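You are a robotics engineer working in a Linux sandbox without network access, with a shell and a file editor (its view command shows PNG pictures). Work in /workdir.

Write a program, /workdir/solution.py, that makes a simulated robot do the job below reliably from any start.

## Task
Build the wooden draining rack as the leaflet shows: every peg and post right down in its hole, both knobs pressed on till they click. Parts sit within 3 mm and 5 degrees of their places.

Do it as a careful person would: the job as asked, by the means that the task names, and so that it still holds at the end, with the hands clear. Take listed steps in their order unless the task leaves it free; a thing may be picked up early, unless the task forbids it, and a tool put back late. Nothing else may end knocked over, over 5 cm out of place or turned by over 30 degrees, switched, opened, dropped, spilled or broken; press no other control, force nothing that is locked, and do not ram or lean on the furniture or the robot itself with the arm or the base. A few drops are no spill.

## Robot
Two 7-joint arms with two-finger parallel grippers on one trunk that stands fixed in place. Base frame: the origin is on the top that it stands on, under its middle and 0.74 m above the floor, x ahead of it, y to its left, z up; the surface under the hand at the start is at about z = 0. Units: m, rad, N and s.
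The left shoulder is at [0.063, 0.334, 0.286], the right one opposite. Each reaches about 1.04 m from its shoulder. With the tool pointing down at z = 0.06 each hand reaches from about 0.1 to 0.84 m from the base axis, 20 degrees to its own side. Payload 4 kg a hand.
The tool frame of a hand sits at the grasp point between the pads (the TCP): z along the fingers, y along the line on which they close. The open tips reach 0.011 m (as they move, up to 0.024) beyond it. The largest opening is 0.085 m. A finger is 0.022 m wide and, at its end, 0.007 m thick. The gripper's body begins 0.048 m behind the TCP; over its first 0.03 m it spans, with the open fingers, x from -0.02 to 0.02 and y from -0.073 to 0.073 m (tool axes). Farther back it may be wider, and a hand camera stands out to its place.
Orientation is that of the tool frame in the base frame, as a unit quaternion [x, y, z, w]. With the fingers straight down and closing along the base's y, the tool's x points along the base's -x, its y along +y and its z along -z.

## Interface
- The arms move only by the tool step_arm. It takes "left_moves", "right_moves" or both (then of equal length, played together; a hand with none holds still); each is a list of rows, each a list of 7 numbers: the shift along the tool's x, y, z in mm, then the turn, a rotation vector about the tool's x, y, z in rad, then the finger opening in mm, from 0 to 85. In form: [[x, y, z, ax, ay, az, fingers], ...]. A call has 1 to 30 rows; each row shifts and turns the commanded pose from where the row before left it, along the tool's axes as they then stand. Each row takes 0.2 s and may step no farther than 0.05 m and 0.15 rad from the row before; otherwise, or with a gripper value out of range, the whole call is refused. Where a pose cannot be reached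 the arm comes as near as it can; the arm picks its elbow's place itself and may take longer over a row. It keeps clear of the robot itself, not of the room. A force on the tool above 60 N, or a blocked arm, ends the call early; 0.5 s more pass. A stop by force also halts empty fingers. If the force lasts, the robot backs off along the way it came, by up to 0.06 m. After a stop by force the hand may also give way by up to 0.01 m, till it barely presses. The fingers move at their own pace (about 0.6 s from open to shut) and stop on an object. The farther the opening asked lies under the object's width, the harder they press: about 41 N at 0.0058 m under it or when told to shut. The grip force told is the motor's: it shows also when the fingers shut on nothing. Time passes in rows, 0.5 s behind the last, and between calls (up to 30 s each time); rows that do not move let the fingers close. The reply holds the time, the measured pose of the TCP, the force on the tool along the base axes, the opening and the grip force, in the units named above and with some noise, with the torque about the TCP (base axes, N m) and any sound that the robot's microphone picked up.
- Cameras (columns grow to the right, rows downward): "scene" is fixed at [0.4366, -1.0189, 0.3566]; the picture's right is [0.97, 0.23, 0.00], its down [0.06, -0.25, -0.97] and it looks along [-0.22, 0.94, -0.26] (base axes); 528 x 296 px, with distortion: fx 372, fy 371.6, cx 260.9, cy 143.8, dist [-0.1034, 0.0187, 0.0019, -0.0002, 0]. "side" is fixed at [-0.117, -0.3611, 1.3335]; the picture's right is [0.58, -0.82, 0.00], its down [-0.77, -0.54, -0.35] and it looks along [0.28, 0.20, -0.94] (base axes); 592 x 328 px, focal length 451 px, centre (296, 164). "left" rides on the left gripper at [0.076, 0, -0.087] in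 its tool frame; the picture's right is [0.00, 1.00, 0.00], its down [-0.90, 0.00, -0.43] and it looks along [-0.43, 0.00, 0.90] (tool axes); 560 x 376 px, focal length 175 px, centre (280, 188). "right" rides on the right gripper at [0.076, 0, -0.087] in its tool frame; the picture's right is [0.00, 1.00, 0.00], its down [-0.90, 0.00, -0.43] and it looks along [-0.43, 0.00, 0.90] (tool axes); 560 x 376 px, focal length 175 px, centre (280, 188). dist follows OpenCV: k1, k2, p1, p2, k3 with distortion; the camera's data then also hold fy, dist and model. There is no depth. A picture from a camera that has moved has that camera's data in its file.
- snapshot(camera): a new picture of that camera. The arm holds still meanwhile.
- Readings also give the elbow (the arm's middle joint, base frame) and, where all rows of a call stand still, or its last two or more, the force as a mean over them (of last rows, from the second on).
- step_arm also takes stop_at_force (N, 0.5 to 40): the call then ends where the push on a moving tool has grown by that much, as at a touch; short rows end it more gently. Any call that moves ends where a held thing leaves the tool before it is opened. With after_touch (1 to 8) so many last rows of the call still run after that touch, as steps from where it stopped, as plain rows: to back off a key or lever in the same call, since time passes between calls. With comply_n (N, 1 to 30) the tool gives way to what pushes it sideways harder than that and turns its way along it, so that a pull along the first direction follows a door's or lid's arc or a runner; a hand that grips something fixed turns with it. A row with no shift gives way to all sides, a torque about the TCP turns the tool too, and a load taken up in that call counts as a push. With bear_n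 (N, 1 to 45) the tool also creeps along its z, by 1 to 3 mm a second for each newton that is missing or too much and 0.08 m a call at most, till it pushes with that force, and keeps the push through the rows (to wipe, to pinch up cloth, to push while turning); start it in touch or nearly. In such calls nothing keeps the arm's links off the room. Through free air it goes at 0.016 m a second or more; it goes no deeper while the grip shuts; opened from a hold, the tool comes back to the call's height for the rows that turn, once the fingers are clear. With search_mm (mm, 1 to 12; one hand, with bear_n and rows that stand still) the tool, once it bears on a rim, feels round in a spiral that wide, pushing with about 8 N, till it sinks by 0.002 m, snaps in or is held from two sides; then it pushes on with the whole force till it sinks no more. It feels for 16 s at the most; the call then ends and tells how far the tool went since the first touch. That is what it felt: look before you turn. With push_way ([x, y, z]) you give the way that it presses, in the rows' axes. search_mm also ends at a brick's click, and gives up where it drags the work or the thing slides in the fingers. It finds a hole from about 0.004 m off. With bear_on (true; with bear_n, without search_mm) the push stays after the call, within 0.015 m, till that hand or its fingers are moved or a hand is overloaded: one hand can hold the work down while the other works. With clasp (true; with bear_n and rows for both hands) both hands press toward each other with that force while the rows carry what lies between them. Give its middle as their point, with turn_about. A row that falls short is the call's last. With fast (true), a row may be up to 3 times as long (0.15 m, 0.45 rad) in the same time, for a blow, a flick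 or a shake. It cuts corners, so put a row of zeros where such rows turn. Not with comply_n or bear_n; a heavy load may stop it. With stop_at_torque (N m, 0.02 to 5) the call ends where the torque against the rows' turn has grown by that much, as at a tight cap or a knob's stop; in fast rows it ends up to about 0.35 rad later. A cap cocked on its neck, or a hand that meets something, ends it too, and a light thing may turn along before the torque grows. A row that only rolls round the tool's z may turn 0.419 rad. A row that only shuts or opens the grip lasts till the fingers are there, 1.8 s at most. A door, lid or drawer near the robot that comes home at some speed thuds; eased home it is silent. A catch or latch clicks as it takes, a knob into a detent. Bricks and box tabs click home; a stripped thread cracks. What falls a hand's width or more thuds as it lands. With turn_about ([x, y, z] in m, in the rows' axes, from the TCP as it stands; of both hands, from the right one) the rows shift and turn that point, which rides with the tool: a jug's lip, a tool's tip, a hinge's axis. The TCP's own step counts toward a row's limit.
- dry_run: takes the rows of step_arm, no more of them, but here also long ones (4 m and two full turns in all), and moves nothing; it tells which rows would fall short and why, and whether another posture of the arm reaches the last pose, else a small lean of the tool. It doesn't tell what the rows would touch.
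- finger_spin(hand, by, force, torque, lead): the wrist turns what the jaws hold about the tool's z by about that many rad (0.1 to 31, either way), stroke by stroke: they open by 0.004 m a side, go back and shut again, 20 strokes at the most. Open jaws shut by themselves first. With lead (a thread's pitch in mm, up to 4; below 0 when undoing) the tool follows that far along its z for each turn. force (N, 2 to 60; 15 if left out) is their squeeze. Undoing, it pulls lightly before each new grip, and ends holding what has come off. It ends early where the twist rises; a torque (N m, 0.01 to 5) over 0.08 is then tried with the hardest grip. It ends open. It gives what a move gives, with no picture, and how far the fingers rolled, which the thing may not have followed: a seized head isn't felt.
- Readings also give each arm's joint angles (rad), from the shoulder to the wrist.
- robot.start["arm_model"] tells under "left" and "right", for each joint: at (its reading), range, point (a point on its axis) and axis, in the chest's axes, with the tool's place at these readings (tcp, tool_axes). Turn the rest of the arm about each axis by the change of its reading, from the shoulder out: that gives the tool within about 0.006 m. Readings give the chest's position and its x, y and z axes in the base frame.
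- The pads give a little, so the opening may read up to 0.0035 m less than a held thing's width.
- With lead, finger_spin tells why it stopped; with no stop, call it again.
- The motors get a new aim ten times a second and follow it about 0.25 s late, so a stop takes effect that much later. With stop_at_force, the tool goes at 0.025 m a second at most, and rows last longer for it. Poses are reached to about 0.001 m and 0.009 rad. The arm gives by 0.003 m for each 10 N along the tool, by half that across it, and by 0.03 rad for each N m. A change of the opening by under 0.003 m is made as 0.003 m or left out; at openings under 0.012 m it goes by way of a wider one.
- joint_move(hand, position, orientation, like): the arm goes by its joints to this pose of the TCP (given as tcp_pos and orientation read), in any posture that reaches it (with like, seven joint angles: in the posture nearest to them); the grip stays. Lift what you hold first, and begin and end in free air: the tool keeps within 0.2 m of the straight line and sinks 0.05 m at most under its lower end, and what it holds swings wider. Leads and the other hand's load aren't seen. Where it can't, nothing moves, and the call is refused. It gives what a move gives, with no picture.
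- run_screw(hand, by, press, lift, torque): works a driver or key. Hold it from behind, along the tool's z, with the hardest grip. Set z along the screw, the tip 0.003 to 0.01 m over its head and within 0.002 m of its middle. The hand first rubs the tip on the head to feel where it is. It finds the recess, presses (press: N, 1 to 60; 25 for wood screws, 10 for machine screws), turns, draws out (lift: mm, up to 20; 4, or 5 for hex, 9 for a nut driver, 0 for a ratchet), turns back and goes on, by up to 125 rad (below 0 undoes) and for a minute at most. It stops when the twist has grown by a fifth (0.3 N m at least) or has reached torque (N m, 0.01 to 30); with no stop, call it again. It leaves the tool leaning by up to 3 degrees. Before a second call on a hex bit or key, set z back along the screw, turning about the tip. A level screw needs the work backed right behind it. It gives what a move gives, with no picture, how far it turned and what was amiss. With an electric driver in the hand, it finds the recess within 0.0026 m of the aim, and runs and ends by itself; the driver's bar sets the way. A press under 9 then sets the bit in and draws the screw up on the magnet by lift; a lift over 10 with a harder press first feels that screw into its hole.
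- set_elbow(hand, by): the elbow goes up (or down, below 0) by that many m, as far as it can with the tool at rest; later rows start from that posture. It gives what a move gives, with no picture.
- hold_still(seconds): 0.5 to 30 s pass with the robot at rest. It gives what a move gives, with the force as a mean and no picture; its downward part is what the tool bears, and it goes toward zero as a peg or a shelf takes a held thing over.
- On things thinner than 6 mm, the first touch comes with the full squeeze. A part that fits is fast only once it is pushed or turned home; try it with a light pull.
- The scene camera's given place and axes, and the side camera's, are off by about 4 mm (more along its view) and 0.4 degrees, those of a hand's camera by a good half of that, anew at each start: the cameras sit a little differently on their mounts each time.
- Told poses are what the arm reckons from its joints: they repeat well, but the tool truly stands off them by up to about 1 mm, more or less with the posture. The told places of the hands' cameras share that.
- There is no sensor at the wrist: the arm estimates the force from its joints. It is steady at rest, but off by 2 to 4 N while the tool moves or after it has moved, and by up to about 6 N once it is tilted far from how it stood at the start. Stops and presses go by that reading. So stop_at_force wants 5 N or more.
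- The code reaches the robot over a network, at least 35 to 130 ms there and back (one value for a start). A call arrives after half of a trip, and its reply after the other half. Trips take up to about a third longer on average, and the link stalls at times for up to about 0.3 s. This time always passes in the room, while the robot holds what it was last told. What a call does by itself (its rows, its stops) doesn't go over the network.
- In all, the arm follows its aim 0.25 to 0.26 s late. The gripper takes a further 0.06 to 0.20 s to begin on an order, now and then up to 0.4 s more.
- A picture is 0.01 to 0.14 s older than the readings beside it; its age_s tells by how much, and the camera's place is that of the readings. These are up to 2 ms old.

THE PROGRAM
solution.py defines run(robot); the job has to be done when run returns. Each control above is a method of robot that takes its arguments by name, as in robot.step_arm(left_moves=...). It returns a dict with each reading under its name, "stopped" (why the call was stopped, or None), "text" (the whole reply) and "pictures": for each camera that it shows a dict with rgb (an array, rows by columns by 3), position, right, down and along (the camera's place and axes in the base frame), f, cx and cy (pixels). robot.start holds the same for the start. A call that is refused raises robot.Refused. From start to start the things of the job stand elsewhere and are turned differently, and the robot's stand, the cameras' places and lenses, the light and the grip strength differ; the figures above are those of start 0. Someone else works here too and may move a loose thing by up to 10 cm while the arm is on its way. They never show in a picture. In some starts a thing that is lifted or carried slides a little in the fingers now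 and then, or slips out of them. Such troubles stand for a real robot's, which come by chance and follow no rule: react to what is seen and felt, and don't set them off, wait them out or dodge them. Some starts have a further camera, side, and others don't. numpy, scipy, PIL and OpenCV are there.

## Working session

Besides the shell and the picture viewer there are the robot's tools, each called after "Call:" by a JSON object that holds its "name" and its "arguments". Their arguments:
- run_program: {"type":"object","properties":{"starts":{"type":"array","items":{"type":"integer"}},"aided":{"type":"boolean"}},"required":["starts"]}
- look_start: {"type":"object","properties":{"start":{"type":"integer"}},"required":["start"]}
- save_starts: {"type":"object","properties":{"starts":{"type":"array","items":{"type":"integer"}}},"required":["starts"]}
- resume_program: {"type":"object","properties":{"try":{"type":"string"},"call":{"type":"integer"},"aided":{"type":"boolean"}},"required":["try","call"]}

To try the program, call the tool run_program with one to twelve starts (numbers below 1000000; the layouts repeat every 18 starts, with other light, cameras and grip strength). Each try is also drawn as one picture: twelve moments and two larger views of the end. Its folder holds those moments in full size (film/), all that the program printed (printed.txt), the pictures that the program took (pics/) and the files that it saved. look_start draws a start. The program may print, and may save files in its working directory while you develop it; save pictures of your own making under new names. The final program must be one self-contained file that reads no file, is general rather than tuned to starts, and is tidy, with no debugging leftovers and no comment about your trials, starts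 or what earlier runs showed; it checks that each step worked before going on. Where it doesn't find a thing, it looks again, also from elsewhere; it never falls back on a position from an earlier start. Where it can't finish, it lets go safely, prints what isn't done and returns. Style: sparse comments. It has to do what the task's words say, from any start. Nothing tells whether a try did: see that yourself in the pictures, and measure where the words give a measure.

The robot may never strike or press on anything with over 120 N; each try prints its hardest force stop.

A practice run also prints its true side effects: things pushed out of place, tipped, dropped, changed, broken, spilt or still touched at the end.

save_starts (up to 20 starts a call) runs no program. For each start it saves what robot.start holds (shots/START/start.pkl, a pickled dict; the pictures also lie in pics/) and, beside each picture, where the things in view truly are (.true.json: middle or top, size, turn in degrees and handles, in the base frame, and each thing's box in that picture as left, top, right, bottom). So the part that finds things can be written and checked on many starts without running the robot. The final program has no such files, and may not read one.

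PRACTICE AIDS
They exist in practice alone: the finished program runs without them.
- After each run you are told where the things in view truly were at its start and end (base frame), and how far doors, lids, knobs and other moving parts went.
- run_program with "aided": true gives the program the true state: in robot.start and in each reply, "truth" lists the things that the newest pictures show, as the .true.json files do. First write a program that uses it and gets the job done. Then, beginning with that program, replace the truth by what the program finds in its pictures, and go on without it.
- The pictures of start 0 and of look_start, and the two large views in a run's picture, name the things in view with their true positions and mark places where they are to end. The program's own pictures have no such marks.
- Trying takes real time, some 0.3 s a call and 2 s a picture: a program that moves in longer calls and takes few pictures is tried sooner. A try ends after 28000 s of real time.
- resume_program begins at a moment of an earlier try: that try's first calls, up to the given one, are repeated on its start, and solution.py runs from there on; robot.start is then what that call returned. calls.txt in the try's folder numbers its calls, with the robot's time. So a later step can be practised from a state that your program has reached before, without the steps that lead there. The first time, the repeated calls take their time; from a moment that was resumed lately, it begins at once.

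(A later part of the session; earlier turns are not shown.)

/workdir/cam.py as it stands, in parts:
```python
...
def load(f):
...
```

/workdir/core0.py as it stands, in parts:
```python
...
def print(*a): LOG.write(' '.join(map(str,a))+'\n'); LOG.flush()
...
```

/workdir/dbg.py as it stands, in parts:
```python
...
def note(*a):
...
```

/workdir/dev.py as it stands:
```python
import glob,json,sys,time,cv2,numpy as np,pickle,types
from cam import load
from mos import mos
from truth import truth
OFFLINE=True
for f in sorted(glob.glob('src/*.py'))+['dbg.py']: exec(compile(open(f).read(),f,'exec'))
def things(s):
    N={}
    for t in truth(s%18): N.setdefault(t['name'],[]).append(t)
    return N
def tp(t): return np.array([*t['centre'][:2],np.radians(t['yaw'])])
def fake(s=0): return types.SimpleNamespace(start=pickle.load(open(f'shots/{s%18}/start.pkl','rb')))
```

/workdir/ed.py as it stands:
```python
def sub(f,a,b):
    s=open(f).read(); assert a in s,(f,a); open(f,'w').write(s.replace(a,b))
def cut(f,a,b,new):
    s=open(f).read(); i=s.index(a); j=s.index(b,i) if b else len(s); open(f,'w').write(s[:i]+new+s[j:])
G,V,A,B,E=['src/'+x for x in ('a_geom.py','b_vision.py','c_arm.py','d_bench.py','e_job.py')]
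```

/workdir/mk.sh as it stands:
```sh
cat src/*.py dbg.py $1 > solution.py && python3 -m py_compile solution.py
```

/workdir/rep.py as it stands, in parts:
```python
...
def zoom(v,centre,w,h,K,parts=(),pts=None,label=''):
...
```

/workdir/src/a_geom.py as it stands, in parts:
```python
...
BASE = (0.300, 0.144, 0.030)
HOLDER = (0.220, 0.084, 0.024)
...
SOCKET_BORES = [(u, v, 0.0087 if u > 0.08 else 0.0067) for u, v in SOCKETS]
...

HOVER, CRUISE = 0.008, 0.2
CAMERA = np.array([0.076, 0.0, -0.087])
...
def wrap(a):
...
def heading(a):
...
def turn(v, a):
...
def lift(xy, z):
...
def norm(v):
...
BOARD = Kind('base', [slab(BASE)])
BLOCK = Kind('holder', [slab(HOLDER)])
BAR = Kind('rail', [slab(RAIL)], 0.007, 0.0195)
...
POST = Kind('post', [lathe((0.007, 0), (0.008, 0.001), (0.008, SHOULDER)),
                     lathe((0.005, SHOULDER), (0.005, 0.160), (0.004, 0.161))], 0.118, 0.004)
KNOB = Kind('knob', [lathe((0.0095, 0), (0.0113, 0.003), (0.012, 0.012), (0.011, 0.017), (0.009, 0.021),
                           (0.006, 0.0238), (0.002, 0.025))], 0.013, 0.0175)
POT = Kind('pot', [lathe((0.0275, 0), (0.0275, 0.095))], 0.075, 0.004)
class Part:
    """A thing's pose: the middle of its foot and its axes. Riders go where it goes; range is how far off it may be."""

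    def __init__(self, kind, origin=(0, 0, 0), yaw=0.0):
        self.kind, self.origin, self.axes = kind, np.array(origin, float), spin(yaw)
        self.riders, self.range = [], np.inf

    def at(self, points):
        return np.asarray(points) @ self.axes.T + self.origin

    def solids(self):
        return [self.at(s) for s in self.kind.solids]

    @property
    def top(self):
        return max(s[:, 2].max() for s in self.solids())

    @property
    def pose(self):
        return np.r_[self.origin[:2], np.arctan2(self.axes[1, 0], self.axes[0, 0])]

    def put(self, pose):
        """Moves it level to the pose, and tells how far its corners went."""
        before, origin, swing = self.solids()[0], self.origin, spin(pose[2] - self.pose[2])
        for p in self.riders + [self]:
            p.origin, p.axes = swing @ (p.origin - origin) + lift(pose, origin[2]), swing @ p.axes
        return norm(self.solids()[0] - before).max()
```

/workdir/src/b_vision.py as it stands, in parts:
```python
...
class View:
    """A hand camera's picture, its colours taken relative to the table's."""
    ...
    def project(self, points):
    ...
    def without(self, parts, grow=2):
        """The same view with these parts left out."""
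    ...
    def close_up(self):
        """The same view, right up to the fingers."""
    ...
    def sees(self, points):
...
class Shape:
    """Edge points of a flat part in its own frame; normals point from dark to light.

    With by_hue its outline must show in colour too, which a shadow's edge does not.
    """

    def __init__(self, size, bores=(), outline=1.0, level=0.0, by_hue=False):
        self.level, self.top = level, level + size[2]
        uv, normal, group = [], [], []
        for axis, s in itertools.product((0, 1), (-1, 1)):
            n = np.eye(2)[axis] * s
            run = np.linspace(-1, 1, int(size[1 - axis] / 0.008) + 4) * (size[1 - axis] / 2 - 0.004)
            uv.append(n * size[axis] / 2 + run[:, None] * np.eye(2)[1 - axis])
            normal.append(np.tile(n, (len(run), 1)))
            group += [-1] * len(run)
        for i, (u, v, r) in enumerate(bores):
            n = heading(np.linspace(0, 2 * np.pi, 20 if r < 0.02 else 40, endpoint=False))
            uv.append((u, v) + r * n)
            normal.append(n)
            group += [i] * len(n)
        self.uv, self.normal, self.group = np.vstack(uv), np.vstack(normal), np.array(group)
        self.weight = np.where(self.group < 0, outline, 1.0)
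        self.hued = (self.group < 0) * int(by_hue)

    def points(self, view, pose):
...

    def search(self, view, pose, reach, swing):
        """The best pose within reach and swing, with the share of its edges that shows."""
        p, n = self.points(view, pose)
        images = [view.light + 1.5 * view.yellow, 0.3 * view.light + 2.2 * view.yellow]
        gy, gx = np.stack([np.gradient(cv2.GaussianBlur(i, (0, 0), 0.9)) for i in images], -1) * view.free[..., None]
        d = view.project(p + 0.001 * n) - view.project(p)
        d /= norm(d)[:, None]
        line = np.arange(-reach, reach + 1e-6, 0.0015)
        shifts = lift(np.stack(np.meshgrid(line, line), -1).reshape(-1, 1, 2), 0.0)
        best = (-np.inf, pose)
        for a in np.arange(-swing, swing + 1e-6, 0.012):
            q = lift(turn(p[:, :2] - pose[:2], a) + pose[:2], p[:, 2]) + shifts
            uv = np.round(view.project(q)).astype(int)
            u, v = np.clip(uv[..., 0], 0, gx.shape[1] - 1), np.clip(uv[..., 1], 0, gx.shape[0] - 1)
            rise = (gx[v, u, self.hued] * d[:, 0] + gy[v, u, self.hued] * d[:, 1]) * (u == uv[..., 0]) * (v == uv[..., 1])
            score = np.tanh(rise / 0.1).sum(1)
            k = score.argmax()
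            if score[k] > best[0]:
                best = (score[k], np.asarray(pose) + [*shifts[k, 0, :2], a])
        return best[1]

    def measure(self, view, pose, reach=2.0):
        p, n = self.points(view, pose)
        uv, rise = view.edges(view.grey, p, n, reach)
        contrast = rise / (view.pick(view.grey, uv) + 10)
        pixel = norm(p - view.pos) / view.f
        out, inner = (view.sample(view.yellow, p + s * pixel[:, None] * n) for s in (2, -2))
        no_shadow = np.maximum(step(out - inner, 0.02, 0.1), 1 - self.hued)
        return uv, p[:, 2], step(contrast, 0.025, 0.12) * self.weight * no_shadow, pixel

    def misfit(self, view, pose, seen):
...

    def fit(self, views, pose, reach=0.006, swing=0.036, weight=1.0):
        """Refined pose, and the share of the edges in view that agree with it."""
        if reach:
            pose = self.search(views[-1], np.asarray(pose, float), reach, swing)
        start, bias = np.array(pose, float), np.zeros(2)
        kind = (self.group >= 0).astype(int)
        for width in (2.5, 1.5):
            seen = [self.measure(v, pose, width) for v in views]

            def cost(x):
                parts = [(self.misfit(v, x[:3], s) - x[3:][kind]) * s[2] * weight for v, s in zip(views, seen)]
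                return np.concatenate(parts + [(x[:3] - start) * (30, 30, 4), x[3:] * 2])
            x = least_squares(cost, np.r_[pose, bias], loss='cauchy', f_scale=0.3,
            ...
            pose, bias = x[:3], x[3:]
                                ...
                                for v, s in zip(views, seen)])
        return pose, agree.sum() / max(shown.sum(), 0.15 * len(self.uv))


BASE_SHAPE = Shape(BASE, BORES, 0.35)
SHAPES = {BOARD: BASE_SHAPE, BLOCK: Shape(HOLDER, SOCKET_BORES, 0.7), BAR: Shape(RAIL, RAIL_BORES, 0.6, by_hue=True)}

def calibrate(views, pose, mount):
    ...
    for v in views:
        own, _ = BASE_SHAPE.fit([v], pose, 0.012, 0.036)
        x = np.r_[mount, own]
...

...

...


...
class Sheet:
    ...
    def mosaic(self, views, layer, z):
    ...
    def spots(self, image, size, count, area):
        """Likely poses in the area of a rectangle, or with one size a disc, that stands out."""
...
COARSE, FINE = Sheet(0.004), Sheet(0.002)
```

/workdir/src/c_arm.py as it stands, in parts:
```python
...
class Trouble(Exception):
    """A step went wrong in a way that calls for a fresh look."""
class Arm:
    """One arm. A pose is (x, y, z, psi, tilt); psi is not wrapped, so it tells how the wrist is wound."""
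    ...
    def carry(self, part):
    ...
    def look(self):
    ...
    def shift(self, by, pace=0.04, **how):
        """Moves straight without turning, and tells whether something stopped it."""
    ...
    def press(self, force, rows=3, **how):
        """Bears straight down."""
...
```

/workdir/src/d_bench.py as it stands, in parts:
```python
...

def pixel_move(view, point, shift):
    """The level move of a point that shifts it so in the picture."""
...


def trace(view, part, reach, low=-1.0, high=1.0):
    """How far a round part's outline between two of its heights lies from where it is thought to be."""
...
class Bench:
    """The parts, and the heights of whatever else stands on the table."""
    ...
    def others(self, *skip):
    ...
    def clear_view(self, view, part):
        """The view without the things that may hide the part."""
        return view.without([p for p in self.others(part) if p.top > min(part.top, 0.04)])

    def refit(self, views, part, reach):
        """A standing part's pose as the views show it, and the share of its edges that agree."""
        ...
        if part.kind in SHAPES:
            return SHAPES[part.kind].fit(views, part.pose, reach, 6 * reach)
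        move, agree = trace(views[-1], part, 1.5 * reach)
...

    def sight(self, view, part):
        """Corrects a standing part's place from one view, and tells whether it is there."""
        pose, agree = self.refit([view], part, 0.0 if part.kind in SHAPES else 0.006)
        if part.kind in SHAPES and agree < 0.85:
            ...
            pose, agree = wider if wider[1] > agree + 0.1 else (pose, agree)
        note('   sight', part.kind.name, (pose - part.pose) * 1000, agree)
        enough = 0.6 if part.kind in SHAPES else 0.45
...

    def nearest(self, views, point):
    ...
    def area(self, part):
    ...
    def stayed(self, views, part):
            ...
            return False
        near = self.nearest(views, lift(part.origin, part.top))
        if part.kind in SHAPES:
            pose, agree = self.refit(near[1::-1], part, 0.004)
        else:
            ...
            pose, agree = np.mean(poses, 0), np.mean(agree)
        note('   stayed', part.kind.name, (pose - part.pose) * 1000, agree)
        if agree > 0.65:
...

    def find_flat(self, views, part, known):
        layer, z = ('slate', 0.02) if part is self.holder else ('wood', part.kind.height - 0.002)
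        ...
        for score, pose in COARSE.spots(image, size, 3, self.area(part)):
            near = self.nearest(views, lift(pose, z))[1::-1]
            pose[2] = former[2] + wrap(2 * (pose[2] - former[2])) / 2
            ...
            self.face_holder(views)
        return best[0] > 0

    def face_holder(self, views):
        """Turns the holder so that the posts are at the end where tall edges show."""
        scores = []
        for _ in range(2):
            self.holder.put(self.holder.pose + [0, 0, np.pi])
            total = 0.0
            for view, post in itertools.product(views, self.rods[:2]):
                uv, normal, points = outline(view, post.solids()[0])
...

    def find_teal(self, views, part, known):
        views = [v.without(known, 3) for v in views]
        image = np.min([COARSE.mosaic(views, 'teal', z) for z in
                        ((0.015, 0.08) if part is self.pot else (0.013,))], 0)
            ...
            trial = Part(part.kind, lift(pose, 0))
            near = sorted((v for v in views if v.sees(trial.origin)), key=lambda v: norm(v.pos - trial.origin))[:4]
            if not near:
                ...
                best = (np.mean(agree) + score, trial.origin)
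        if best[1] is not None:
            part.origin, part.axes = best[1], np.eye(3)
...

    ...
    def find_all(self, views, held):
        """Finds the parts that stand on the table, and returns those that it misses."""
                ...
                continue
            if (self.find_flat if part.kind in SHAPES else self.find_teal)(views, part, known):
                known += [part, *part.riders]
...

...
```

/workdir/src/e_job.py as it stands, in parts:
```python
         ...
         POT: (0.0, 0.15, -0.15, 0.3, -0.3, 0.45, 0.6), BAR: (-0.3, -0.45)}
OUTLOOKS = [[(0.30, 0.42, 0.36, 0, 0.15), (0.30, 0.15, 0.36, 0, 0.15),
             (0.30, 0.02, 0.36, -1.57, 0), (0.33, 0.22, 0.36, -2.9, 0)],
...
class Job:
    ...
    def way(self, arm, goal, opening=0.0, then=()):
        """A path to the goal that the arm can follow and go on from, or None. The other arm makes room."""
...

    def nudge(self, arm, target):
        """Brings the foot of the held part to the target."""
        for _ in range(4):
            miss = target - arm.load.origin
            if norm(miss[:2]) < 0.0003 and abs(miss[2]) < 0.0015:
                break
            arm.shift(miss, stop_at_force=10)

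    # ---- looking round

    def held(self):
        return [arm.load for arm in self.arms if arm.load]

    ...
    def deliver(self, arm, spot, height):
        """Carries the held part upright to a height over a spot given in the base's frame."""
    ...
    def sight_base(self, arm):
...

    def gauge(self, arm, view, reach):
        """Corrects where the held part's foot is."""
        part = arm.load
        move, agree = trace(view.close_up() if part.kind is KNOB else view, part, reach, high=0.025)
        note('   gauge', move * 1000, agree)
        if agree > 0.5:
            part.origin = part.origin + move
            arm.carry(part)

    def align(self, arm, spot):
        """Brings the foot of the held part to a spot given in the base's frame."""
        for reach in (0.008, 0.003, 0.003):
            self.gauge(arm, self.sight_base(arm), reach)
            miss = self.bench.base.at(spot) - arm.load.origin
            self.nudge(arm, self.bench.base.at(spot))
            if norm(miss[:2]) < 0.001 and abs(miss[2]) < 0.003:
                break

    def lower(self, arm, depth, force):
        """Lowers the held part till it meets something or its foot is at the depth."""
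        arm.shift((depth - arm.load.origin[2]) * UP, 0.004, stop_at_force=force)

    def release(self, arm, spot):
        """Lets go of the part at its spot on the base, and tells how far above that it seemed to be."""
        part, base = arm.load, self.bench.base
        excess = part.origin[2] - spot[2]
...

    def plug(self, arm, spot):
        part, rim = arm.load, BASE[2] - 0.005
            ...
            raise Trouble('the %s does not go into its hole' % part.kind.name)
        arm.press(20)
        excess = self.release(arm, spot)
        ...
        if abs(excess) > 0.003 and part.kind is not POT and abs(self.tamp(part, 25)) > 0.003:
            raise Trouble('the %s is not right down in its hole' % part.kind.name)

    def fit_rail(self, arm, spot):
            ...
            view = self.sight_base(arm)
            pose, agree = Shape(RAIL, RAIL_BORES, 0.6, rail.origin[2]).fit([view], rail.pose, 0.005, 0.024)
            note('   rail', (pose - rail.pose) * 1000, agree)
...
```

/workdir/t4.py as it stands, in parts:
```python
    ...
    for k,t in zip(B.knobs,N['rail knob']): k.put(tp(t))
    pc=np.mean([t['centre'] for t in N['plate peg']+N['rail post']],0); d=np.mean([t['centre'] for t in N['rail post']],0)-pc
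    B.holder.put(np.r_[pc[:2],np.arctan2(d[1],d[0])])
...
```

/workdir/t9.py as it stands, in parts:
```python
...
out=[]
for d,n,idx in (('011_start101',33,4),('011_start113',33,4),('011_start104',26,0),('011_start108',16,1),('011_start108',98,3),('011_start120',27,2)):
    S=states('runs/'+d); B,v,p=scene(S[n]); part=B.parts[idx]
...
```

View /workdir/viz/a.png

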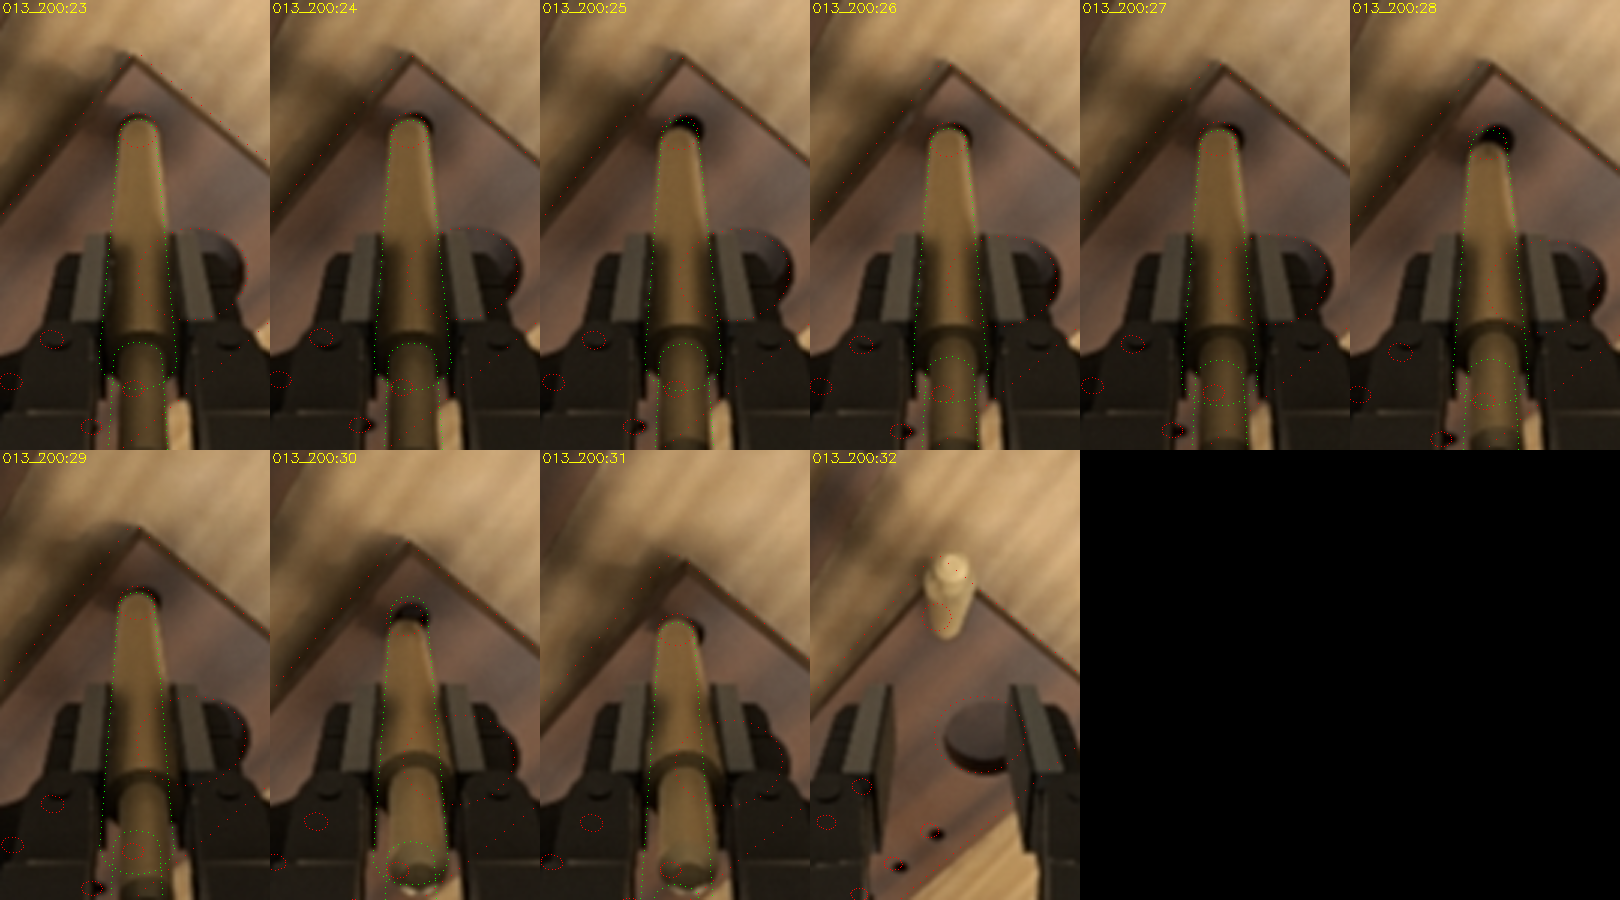

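```bash
cd /workdir && cat > e6.py <<'EOF'
from ed import *
cut(V,"    def search(self, view, pose, reach, swing):","    def measure(self",'''    def search(self, views, pose, reach, swing):
        """The pose within reach and swing at which the edges show best."""
        line = np.linspace(-reach, reach, 2 * min(int(reach / 0.0015), 7) + 1)
        shifts = lift(np.stack(np.meshgrid(line, line), -1).reshape(-1, 1, 2), 0.0)
        turns = np.linspace(-swing, swing, 2 * min(int(swing / 0.012), 5) + 1)
        score = np.zeros((len(turns), len(shifts)))
        for view in views:
            p, n = self.points(view, pose)
            images = [view.light + 1.5 * view.yellow, 0.3 * view.light + 2.2 * view.yellow]
            gy, gx = np.stack([np.gradient(cv2.GaussianBlur(i, (0, 0), 0.9)) * view.free for i in images], -1)
            d = view.project(p + 0.001 * n) - view.project(p)
            d /= norm(d)[:, None]
            for i, a in enumerate(turns):
                uv = np.round(view.project(lift(turn(p[:, :2] - pose[:2], a) + pose[:2], p[:, 2]) + shifts)).astype(int)
                u, v = np.clip(uv[..., 0], 0, gx.shape[1] - 1), np.clip(uv[..., 1], 0, gx.shape[0] - 1)
                rise = gx[v, u, self.hued] * d[:, 0] + gy[v, u, self.hued] * d[:, 1]
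                score[i] += np.tanh(rise * (u == uv[..., 0]) * (v == uv[..., 1]) / 0.1).sum(1)
        i, k = np.unravel_index(score.argmax(), score.shape)
        return pose + [*shifts[k, 0, :2], turns[i]]

''')
sub(V,"self.search(views[-1], np.asarray","self.search(views, np.asarray")
sub(V,"reach=0.006, swing=0.036, weight=1.0):","reach, swing):")
sub(V," * s[2] * weight for v"," * s[2] for v")
sub(V,"agree.sum() / max(shown.sum()","(agree & shown).sum() / max(shown.sum()")
sub(B,"SHAPES[part.kind].fit(views, part.pose, reach, 6 * reach)","SHAPES[part.kind].fit(views, part.pose, reach, min(6 * reach, 0.07))")
cut(B,"            near = self.nearest(views, lift(pose, z))[1::-1]","        return best[0] > 0",'''            near = self.nearest(views, lift(pose, z))[:3]
            pose[2] = former[2] + wrap(2 * (pose[2] - former[2])) / 2
            for flip in [0, np.pi][:(score > 0.25) * (1 + (part is self.base))]:
                part.put(pose + [0, 0, flip])
                part.put(SHAPES[part.kind].search(near, part.pose, 0.018, 0.07))
                if part is self.holder:
                    self.face_holder(views)
                fitted, agree = self.refit(near, part, 0.005)
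                note('   find', part.kind.name, score, fitted, agree)
                if agree + score > best[0] and agree > 0.3:
                    best = (agree + score, fitted)
        part.put(best[1])
''')
sub(B,'''        scores = []
        for _ in range(2):''','''        scores, posts = [], [p for p in self.holder.riders if p.kind is POST]
        for _ in range(2):''')
sub(B,"itertools.product(views, self.rods[:2])","itertools.product(views, posts)")
sub(B,"self.refit(near[1::-1], part, 0.004)","self.refit(near[:3], part, 0.004)")
sub(V,"BLOCK: Shape(HOLDER, SOCKET_BORES, 0.7),","BLOCK: Shape(HOLDER, SOCKET_BORES, 0.7, by_hue=True),\n         ")
EOF
python3 e6.py; cat > t3.py <<'EOF'
from dev import *
import dev
dev.VERBOSE=len(sys.argv)>1
for d in sorted(glob.glob('runs/007*')+glob.glob('runs/01[013]_*')):
    s=int(d.split('start')[1]);N=things(s)
    if len(sys.argv)>1 and sys.argv[1] not in d: continue
    fs=sorted(glob.glob(d+'/pics/*t.png'))[2:]
    if '007' in d: fs=fs[0:4]+fs[7:11]
    V=[View(load(f),0.085,np.zeros(6)) for f in fs[:8]]
    t0=time.time(); B=Bench([Arm(fake(s),n) for n in ('left','right')])
    m=[p.kind.name for p in B.find_all(V,[])]; t1=time.time()
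    def e(p,nm): return round(1000*min(norm(p.origin[:2]-t['centre'][:2]) for t in N[nm]))
    print(s,m,'b',e(B.base,'rack base'),np.degrees(wrap(B.base.pose[2]-tp(N['rack base'][0])[2])).round(1),'r',e(B.rail,'cloth rail'),'p',e(B.pot,'cutlery pot'),'k',*[e(k,'rail knob') for k in B.knobs],'posts',*[e(k,'rail post') for k in B.rods[:2]],'t',round(t1-t0),end=' | ')
EOF
python3 t3.py
```

```text
18 [] b 6 2.2 r 3 p 3 k 2 2 posts 3 4 t 5 | 19 [] b 3 -0.4 r 5 p 7 k 2 3 posts 9 9 t 5 | 23 [] b 2 0.1 r 1 p 3 k 1 3 posts 6 6 t 4 | 25 [] b 1 -0.0 r 2 p 3 k 1 2 posts 5 5 t 4 | 26 [] b 2 0.1 r 3 p 1 k 3 2 posts 2 1 t 4 | 30 [] b 1 -0.0 r 0 p 1 k 2 2 posts 3 3 t 5 | 35 [] b 0 -0.6 r 2 p 3 k 1 1 posts 3 2 t 5 | 45 [] b 2 0.0 r 1 p 2 k 1 1 posts 23 24 t 4 | 18 [] b 6 0.8 r 4 p 3 k 2 2 posts 5 5 t 4 | 19 [] b 3 -0.4 r 5 p 7 k 3 3 posts 8 8 t 4 | 23 [] b 2 0.1 r 1 p 4 k 1 3 posts 5 5 t 4 | 24 [] b 0 0.6 r 1 p 4 k 1 2 posts 151 151 t 4 | 25 [] b 1 -0.0 r 2 p 4 k 2 2 posts 4 4 t 4 | 30 [] b 1 0.1 r 0 p 1 k 2 2 posts 3 2 t 4 | 101 [] b 3 0.3 r 2 p 5 k 5 2 posts 10 10 t 4 | 104 [] b 1 0.4 r 3 p 6 k 3 1 posts 55 56 t 4 | 108 ['holder'] b 1 -0.0 r 5 p 3 k 3 2 posts 1227 1226 t 4 | 113 [] b 2 0.1 r 1 p 2 k 2 4 posts 1 1 t 5 | 115 [] b 1 -0.5 r 0 p 3 k 4 3 posts 13 14 t 4 | 120 [] b 1 0.4 r 3 p 3 k 1 1 posts 4 4 t 5 | 104 [] b 1 0.4 r 2 p 6 k 3 1 posts 55 56 t 5 | 115 [] b 1 -0.4 r 0 p 2 k 4 3 posts 2 2 t 4 | 120 [] b 1 0.3 r 3 p 3 k 1 1 posts 6 5 t 5 | 200 [] b 2 0.6 r 2 p 4 k 1 1 posts 3 2 t 5 | 201 [] b 1 0.5 r 1 p 3 k 2 2 posts 3 3 t 5 | 202 [] b 4 0.1 r 2 p 5 k 2 2 posts 5 4 t 4 | 204 ['holder'] b 1 0.2 r 2 p 3 k 3 2 posts 1342 1338 t 5 | 207 [] b 1 0.3 r 2 p 2 k 2 2 posts 1 2 t 4 | 
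```

```bash
cd /workdir && cat > t12.py <<'EOF'
from rep import *
out=[]
for d in ('011_start108','013_start104','013_start204'):
    s=int(d.split('start')[1]);N=things(s)
    fs=sorted(glob.glob('runs/'+d+'/pics/*t.png'))[2:10]
    V=[]
    for f in fs:
        c=load(f); v=View(c,0.085,np.zeros(6)); v.rgb=c['rgb']; V.append(v)
    B=Bench([Arm(fake(s),n) for n in ('left','right')])
    P=np.array([t['centre'][:2] for t in N['rail post']]).mean(0); C=np.array([t['centre'][:2] for t in N['rail post']+N['plate peg']]).mean(0)
    B.holder.put(np.r_[C,np.arctan2(*(P-C)[::-1])])
    for v in B.nearest(V,lift(C,0.02))[:3]:
        out.append(zoom(v,v.project(lift(C,0.04)),140,140,3,[],SHAPES[BLOCK].points(v,B.holder.pose)[0][:70],d))
    v.rgb=np.uint8(np.clip(np.stack([v.slate*255,128+v.yellow*200,v.slate*255],-1),0,255))
    out.append(zoom(v,v.project(lift(C,0.04)),140,140,3))
mos(out,'viz/a.png',4,1)
EOF
python3 t12.py
```

```text
(no output)
```

View /workdir/viz/a.png

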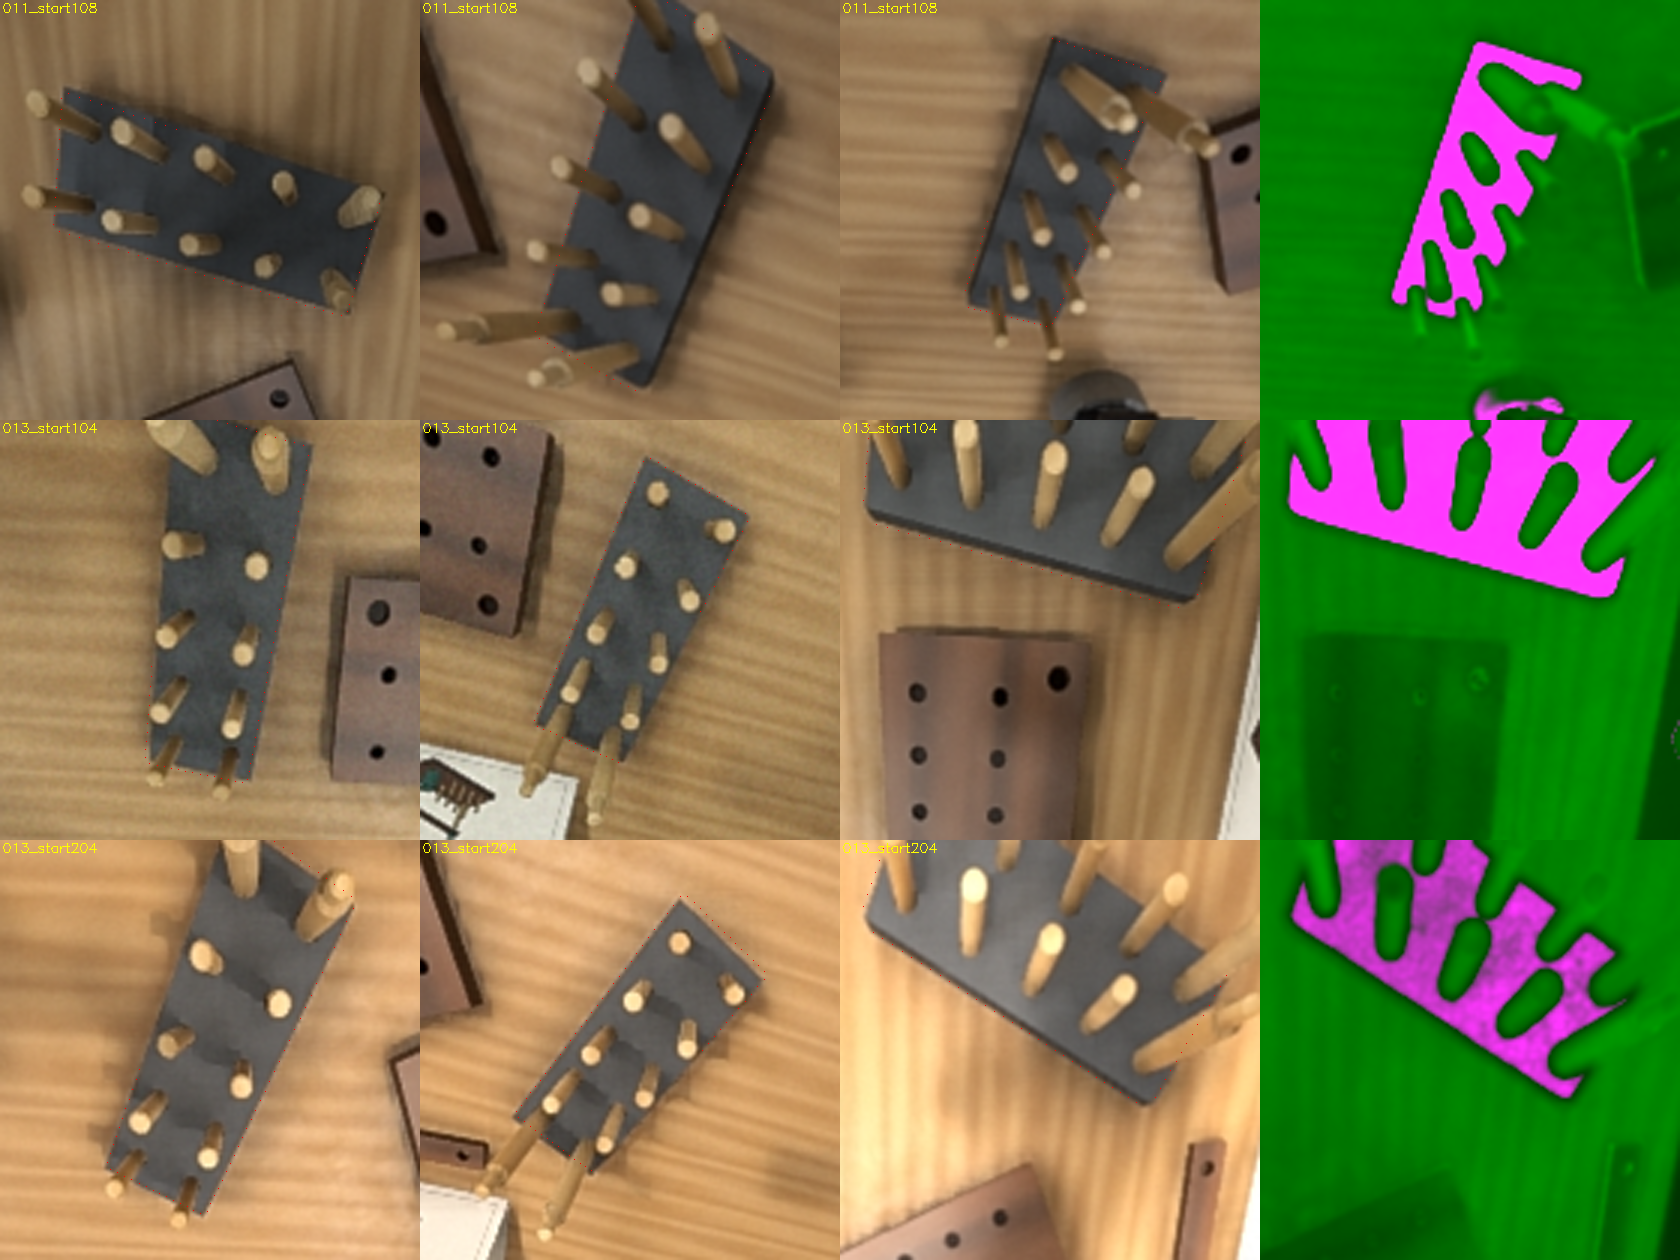

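```bash
cd /workdir && cat > e7.py <<'EOF'
from ed import *
sub(V,'''which a shadow's edge does not.
''','''which a shadow's edge does not.
    Bores that may be filled don't count in a search.
''')
sub(V,"level=0.0, by_hue=False):","level=0.0, by_hue=False, filled=False):")
sub(V,"        self.hued = (self.group < 0) * int(by_hue)\n","        self.hued, self.sought = (self.group < 0) * int(by_hue), (self.group < 0) | (not filled)\n")
sub(V,"(v == uv[..., 1]) / 0.1).sum(1)","(v == uv[..., 1]) / 0.1) @ self.sought")
sub(V,"SOCKET_BORES, 0.7, by_hue=True)","SOCKET_BORES, 0.7, by_hue=True, filled=True)")
EOF
python3 e7.py; python3 t3.py; echo; python3 t10.py; python3 t3.py 010_start18 | grep base
```

```text
18 [] b 6 2.2 r 3 p 3 k 2 2 posts 4 6 t 5 | 19 [] b 3 -0.4 r 5 p 7 k 2 3 posts 5 5 t 5 | 23 [] b 2 0.1 r 1 p 3 k 1 3 posts 5 6 t 5 | 25 [] b 1 -0.0 r 2 p 3 k 1 2 posts 3 3 t 5 | 26 [] b 2 0.1 r 3 p 1 k 3 2 posts 1 1 t 4 | 30 [] b 1 -0.0 r 0 p 1 k 2 2 posts 3 2 t 5 | 35 [] b 0 -0.6 r 2 p 3 k 1 1 posts 2 2 t 5 | 45 [] b 2 0.0 r 1 p 2 k 1 1 posts 1 0 t 5 | 18 [] b 6 0.8 r 4 p 3 k 2 2 posts 4 6 t 5 | 19 [] b 3 -0.4 r 5 p 7 k 3 3 posts 5 5 t 5 | 23 [] b 2 0.1 r 1 p 4 k 1 3 posts 5 5 t 5 | 24 [] b 0 0.6 r 1 p 4 k 1 2 posts 2 2 t 5 | 25 [] b 1 -0.0 r 2 p 4 k 2 2 posts 2 3 t 5 | 30 [] b 1 0.1 r 0 p 1 k 2 2 posts 2 2 t 5 | 101 [] b 3 0.3 r 2 p 5 k 5 2 posts 2 1 t 5 | 104 [] b 1 0.4 r 3 p 6 k 3 1 posts 1 1 t 5 | 108 [] b 1 -0.0 r 5 p 3 k 3 2 posts 3 3 t 5 | 113 [] b 2 0.1 r 1 p 2 k 2 4 posts 1 1 t 5 | 115 [] b 1 -0.5 r 0 p 3 k 4 3 posts 2 2 t 5 | 120 [] b 1 0.4 r 3 p 3 k 1 1 posts 3 3 t 5 | 104 [] b 1 0.4 r 2 p 6 k 3 1 posts 1 1 t 5 | 115 [] b 1 -0.4 r 0 p 2 k 4 3 posts 2 2 t 5 | 120 [] b 1 0.3 r 3 p 3 k 1 1 posts 3 3 t 5 | 200 [] b 2 0.6 r 2 p 4 k 1 1 posts 2 2 t 5 | 201 [] b 1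 0.5 r 1 p 3 k 2 2 posts 2 2 t 5 | 202 [] b 4 0.1 r 2 p 5 k 2 2 posts 2 2 t 5 | 204 [] b 1 0.2 r 2 p 3 k 3 2 posts 4 4 t 5 | 207 [] b 1 0.3 r 2 p 2 k 2 2 posts 1 1 t 5 | 
holder 74
[[ 0.513  0.652  0.729  0.81   0.845  0.862  0.868]
 [ 0.643  0.723  0.729  0.81   0.845  0.828  0.868]
 [ 6.083  4.731  0.     0.     0.     0.025  0.   ]
 [65.498 50.46   0.     0.     0.    -0.032  0.   ]]
holder moved 74
   [0.233 0.262 0.266 0.266 0.289 0.292 0.311 0.312 0.433 0.433 0.565 0.571]
base 66
[[ 0.729  0.763  0.8    0.81   0.817  0.846  0.85 ]
 [ 0.741  0.763  0.8    0.81   0.817  0.846  0.85 ]
 [ 0.227  0.012  0.002  0.002  0.     0.     0.001]
 [ 1.681  0.061  0.042  0.017  0.     0.    -0.004]]
base moved 66
   [0.205 0.206 0.208 0.209 0.22  0.221 0.224 0.288 0.366 0.386 0.519 0.553]
rail 9
[[ 0.651  0.79   0.791  0.88   0.896  0.925  0.94 ]
 [ 0.651  0.79   0.791  0.88   0.896  0.925  0.94 ]
 [ 0.     0.     0.     0.     0.026  0.005  0.   ]
 [ 0.     0.     0.     0.     0.02  -0.03   0.   ]]
rail moved 9
   [0.    0.037 0.037 0.044 0.083 0.083 0.134 0.142 0.56 ]
   find base 0.794 [0.276 -0.206 -1.172] 0.360
   find base 0.794 [0.284 -0.203 1.953] 0.185
   find base 0.573 [0.299 -0.240 -1.185] 0.351
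   find base 0.573 [0.296 -0.231 1.959] 0.178
   find base 0.570 [0.260 -0.169 -1.184] 0.251
   find base 0.570 [0.286 -0.170 1.955] 0.143
```

```bash
cd /workdir && cat > e8.py <<'EOF'
from ed import *
cut(V,"    def fit(self, views, pose","BASE_SHAPE =",'''    def fit(self, view, pose, reach, swing):
        """Refined pose, and the share of the edges in view that agree with it."""
        if reach:
            pose = self.search([view], pose, reach, swing)
        x, kind = np.r_[pose, 0, 0], (self.group >= 0).astype(int)
        for width in (2.5, 1.5):
            seen = self.measure(view, x[:3], width)

            def cost(y):
                off = self.misfit(view, y[:3], seen) - y[3:][kind]
                return np.r_[off * seen[2], (y[:3] - pose) * (30, 30, 4), y[3:] * 2]
            x = least_squares(cost, x, loss='cauchy', f_scale=0.3, x_scale=[1e-3, 1e-3, 1e-2, 1, 1]).x
        shown = view.sees(self.points(view, x[:3])[0])
        agree = (abs(self.misfit(view, x[:3], seen) - x[3:][kind]) < 0.8) & (seen[2] > 0.1 * self.weight)
        return x[:3], (agree & shown).sum() / max(shown.sum(), 0.15 * len(self.uv))


''')
sub(V,"BASE_SHAPE.fit([v], pose","BASE_SHAPE.fit(v, pose")
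sub(E,".fit([view], rail.pose",".fit(view, rail.pose")
cut(B,"    def refit(self, views, part, reach):","    def sight(",'''    def refit(self, view, part, reach):
        """A standing part's pose as the view shows it, and the share of its edges that agree."""
        view = self.clear_view(view, part)
        if part.kind not in SHAPES:
            move, agree = trace(view, part, 1.5 * reach)
            return part.pose + move, agree
        pose, agree = SHAPES[part.kind].fit(view, part.pose, 0, 0)
        if agree < 0.85:
            wider = SHAPES[part.kind].fit(view, part.pose, reach, 6 * reach)
            pose, agree = wider if wider[1] > agree + 0.1 else (pose, agree)
        return pose, agree

    def locate(self, views, part, reach):
        """The same, from the two best of the nearest views."""
        fits = [self.refit(v, part, reach) for v in self.nearest(views, lift(part.origin, part.top))[:4]]
        poses, agree = zip(*sorted(fits, key=lambda fit: -fit[1])[:2])
        return np.average(poses, 0, np.array(agree) ** 4 + 1e-9), np.mean(agree)

''')
cut(B,"        pose, agree = self.refit([view], part, 0.0 if","        note('   sight'","        pose, agree = self.refit(view, part, 0.006)\n")
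cut(B,"        near = self.nearest(views, lift(part.origin, part.top))\n","        note('   stayed'","        pose, agree = self.locate(views, part, 0.005)\n")
sub(B,"self.refit(near, part, 0.005)","self.locate(views, part, 0.005)")
sub(B,"and agree > 0.3:","and agree > 0.4:")
cut(B,"            near = sorted((v for v in views if v.sees(trial.origin))","        if best[1] is not None:",'''            for reach in (0.27 * part.kind.width, 0.004):
                pose, agree = self.locate(views, trial, reach)
                trial.put(pose)
            note('   find', part.kind.name, score, trial.origin, agree)
            if agree + score > best[0] and agree > 0.6:
                best = (agree + score, trial.origin)
''')
sub(B,"        views = [v.without(known, 3) for v in views]\n        image = np.min([COARSE.mosaic(views, 'teal', z)","        views, part.origin = [v.without(known, 3) for v in views], lift(part.origin, 0)\n        image = np.min([COARSE.mosaic(views, 'teal', z)")
sub(B,"[p for p in self.others(part) if p.top > min(part.top, 0.04)])","[p for p in self.others(part) if p.top > min(part.top, 0.04) + 1e-6])")
EOF
python3 e8.py; grep -n "def find_teal" -A22 src/d_bench.py
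```

```text
139:    def find_teal(self, views, part, known):
140-        views, part.origin = [v.without(known, 3) for v in views], lift(part.origin, 0)
141-        image = np.min([COARSE.mosaic(views, 'teal', z) for z in
142-                        ((0.015, 0.08) if part is self.pot else (0.013,))], 0)
143-        best = (0.0, None)
144-        for score, pose in COARSE.spots(image, (part.kind.width,), 2, self.area(part)):
145-            if score < 0.15:
146-                continue
147-            trial = Part(part.kind, lift(pose, 0))
148-            for reach in (0.27 * part.kind.width, 0.004):
149-                pose, agree = self.locate(views, trial, reach)
150-                trial.put(pose)
151-            note('   find', part.kind.name, score, trial.origin, agree)
152-            if agree + score > best[0] and agree > 0.6:
153-                best = (agree + score, trial.origin)
154-        if best[1] is not None:
155-            part.origin, part.axes = best[1], np.eye(3)
156-        return best[1] is not None
157-
158-    def find_table(self, views):
159-        bare = cv2.morphologyEx(np.uint8(COARSE.mosaic(views, 'table', 0.0) > 0.5), cv2.MORPH_OPEN, COARSE.disc(0.008))
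160-        labels, _ = ndimage.label(bare)
161-        sizes = np.bincount(labels.flat) * (np.arange(labels.max() + 1) > 0)
```

```bash
cd /workdir && cat > e9.py <<'EOF'
from ed import *
cut(B,"    def find_flat(self, views, part, known):","    def face_holder",'''    def find(self, views, part, known):
        """Searches for a standing part by its colour and edges, and tells whether it found it."""
        kind, views = part.kind, [v.without(known, 3) for v in views]
        layer, heights = LOOKS[kind]
        image = np.min([COARSE.mosaic(views, layer, z) for z in heights], 0) * self.table
        size = np.ptp(kind.solids[0], axis=0) if kind in SHAPES else (kind.width,)
        former, best = part.pose, (0.0, part.pose)
        for score, pose in COARSE.spots(image, size, 3, self.area(part)):
            pose[2] = former[2] + wrap(2 * (pose[2] - former[2])) / 2
            for flip in [0, np.pi][:(score > 0.15) * (1 + (kind is BOARD))]:
                part.put(pose + [0, 0, flip])
                if kind in SHAPES:
                    part.put(SHAPES[kind].search(self.nearest(views, part.origin)[:3], part.pose, 0.018, 0.07))
                else:
                    part.put(self.locate(views, part, 0.27 * kind.width)[0])
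                if kind is BLOCK:
                    self.face_holder(views)
                fitted, agree = self.locate(views, part, 0.005)
                note('   find', kind.name, score, fitted, agree)
                if agree + score > best[0] and agree > 0.45:
                    best = (agree + score, fitted)
        part.put(best[1])
        return best[0] > 0.8

''')
cut(B,"    def find_teal(","    def find_table","")
sub(B,"if (self.find_flat if part.kind in SHAPES else self.find_teal)(views, part, known):","if self.find(views, part, known):")
sub(B,"def pixel_move(",'''LOOKS = {BOARD: ('wood', [0.028]), BAR: ('wood', [0.012]), BLOCK: ('slate', [0.02]),
         KNOB: ('teal', [0.013]), POT: ('teal', [0.015, 0.08])}


def pixel_move(''')

sub(G,"HOVER, CRUISE = 0.008, 0.2","HOVER, SIGHT, CRUISE = 0.008, 0.045, 0.2")
sub(E,"OUTLOOKS =","POKES = [(0, 0)] * 2 + [r * heading(a) for r in (0.0018, 0.0033) for a in (0, 2.1, 4.2, 1.05, 3.15, 5.25)]\nOUTLOOKS =")
cut(E,"    def nudge(self, arm, target):","    # ---- looking round",'''    def nudge(self, arm, target):
        """Brings the foot of the held part to the target, and tells whether it met something on the way."""
        for _ in range(5):
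            miss = target - arm.load.origin
            if norm(miss[:2]) < 0.0005 and abs(miss[2]) < 0.002:
                break
            if arm.shift(miss * (1, 1, abs(miss[2]) > 0.002), stop_at_force=8):
                return True
        return False

''')
cut(E,"    def gauge(self, arm, view, reach):","    def release(",'''    def gauge(self, arm, view, reach):
        """Corrects where the held part's foot is; a long part is taken to have swung about the pinch."""
        part = arm.load
        for _ in range(2):
            move, agree = trace(view.close_up() if part.kind is KNOB else view, part, reach, high=0.025)
            note('   gauge', move * 1000, agree)
            if agree > 0.5:
                if part.kind is not KNOB:
                    swing = np.cross(UP, -move) @ arm.axes[:, 1] / (arm.tcp - part.origin)[2]
                    part.axes = Rotation.from_rotvec(swing * arm.axes[:, 1]).as_matrix() @ part.axes
                part.origin = part.origin + move
                arm.carry(part)
                return
            reach *= 2.5

    def lower(self, arm, depth, force, pace=0.004):
        """Lowers the held part's foot to the depth, and tells whether it met something before."""
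        return arm.shift((depth - arm.load.origin[2]) * UP, pace, stop_at_force=force)

    def touched(self, arm, level):
        """The held part's foot has met a face at this level, which shows how low it hangs."""
        arm.load.origin = lift(arm.load.origin, level - 0.0005)
        arm.carry(arm.load)

''')
cut(E,"    def plug(self, arm, spot):","        arm.press(20)",'''    def enter(self, arm, spot, offset):
        """One try at getting the held part's foot into its hole."""
        part, base, rim = arm.load, self.bench.base, BASE[2]
        self.sight_base(arm)
        if self.nudge(arm, base.at(lift(spot, rim + HOVER))):
            self.touched(arm, rim)
            self.nudge(arm, lift(part.origin, rim + HOVER))
        self.gauge(arm, arm.look(), 0.006)
        if part.lean > 0.04:
            return False
        self.nudge(arm, base.at(lift(spot[:2] + offset, rim + 0.004)))
        if self.lower(arm, rim - 0.006, 7, 0.002) and part.origin[2] > rim - 0.0015:
            self.touched(arm, rim)
        else:
            self.lower(arm, spot[2] - 0.006, 14)
        note('   lowered', offset, (part.origin - base.at(spot)) * 1000)
        return part.origin[2] < rim - 0.007

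    def plug(self, arm, spot):
        part = arm.load
        self.deliver(arm, spot, BASE[2] + SIGHT)
        for offset in POKES:
            if self.enter(arm, spot, offset):
                break
            arm.shift((BASE[2] + SIGHT - part.origin[2]) * UP, 0.015)
            if part.lean > 0.04:
                self.deliver(arm, spot, BASE[2] + SIGHT)
        else:
            raise Trouble('the %s does not go into its hole' % part.kind.name)
''')
sub(G,'''    @property
    def top(self):''','''    @property
    def lean(self):
        return np.arccos(np.clip(self.axes[2, 2], -1, 1))

    @property
    def top(self):''')
sub(E,'''            raise Trouble('the %s is not right down in its hole' % part.kind.name)''','''            raise Trouble('the %s is not right down in its hole (slipped)' % part.kind.name)''')
EOF
python3 e9.py; python3 t3.py; sh mk.sh; python3 - <<'EOF'
import numpy as np
from scipy.spatial.transform import Rotation
UP=np.array([0,0,1.]); y=np.array([0,1.,0]); move=np.array([0.01,0,0]); L=0.1
sw=np.cross(UP,-move)@y/L; R=Rotation.from_rotvec(sw*y).as_matrix()
print('head over foot:', move+R@UP*L)
EOF
```

```text
18 [] b 8 0.0 r 5 p 2 k 2 1 posts 5 4 t 7 | 19 [] b 4 -0.3 r 4 p 8 k 3 2 posts 3 3 t 6 | 23 [] b 3 0.1 r 2 p 5 k 1 1 posts 2 3 t 6 | 25 [] b 1 -0.1 r 2 p 4 k 1 2 posts 2 2 t 6 | 26 [] b 2 0.1 r 4 p 1 k 3 2 posts 1 1 t 6 | 30 [] b 1 0.3 r 2 p 1 k 2 1 posts 2 1 t 6 | 35 [] b 0 -0.6 r 2 p 3 k 1 1 posts 2 2 t 6 | 45 [] b 1 0.1 r 2 p 2 k 1 1 posts 1 0 t 6 | 18 [] b 8 0.1 r 5 p 1 k 2 1 posts 5 5 t 6 | 19 [] b 4 -0.2 r 6 p 9 k 3 2 posts 3 3 t 6 | 23 [] b 3 0.1 r 3 p 3 k 1 1 posts 1 2 t 6 | 24 [] b 1 0.5 r 1 p 5 k 1 2 posts 0 0 t 6 | 25 [] b 1 -0.1 r 3 p 3 k 2 1 posts 2 3 t 5 | 30 [] b 1 0.3 r 1 p 1 k 2 1 posts 2 1 t 6 | 101 [] b 2 0.2 r 3 p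 6 k 5 1 posts 1 1 t 6 | 104 [] b 1 0.4 r 1 p 7 k 4 2 posts 2 2 t 6 | 108 [] b 5 -0.1 r 2 p 3 k 2 1 posts 3 3 t 6 | 113 [] b 1 0.2 r 2 p 2 k 2 5 posts 1 1 t 6 | 115 [] b 2 -0.3 r 1 p 4 k 4 4 posts 2 2 t 6 | 120 [] b 3 0.6 r 1 p 4 k 1 1 posts 1 1 t 6 | 104 [] b 1 0.4 r 1 p 8 k 2 2 posts 1 1 t 5 | 115 [] b 2 -0.3 r 0 p 4 k 4 2 posts 2 2 t 6 | 120 [] b 3 0.5 r 3 p 4 k 2 1 posts 1 1 t 6 | 200 [] b 2 0.3 r 3 p 5 k 1 2 posts 3 3 t 6 | 201 [] b 1 0.4 r 1 p 3 k 1 3 posts 1 1 t 5 | 202 [] b 4 0.1 r 4 p 6 k 2 2 posts 2 3 t 6 | 204 [] b 2 0.1 r 2 p 4 k 2 2 posts 0 0 t 6 | 207 [] b 2 0.3 r 2 p 3 k 1 1 posts 0 1 t 6 | head over foot: [1.66583353e-05 0.00000000e+00 9.95004165e-02]
```

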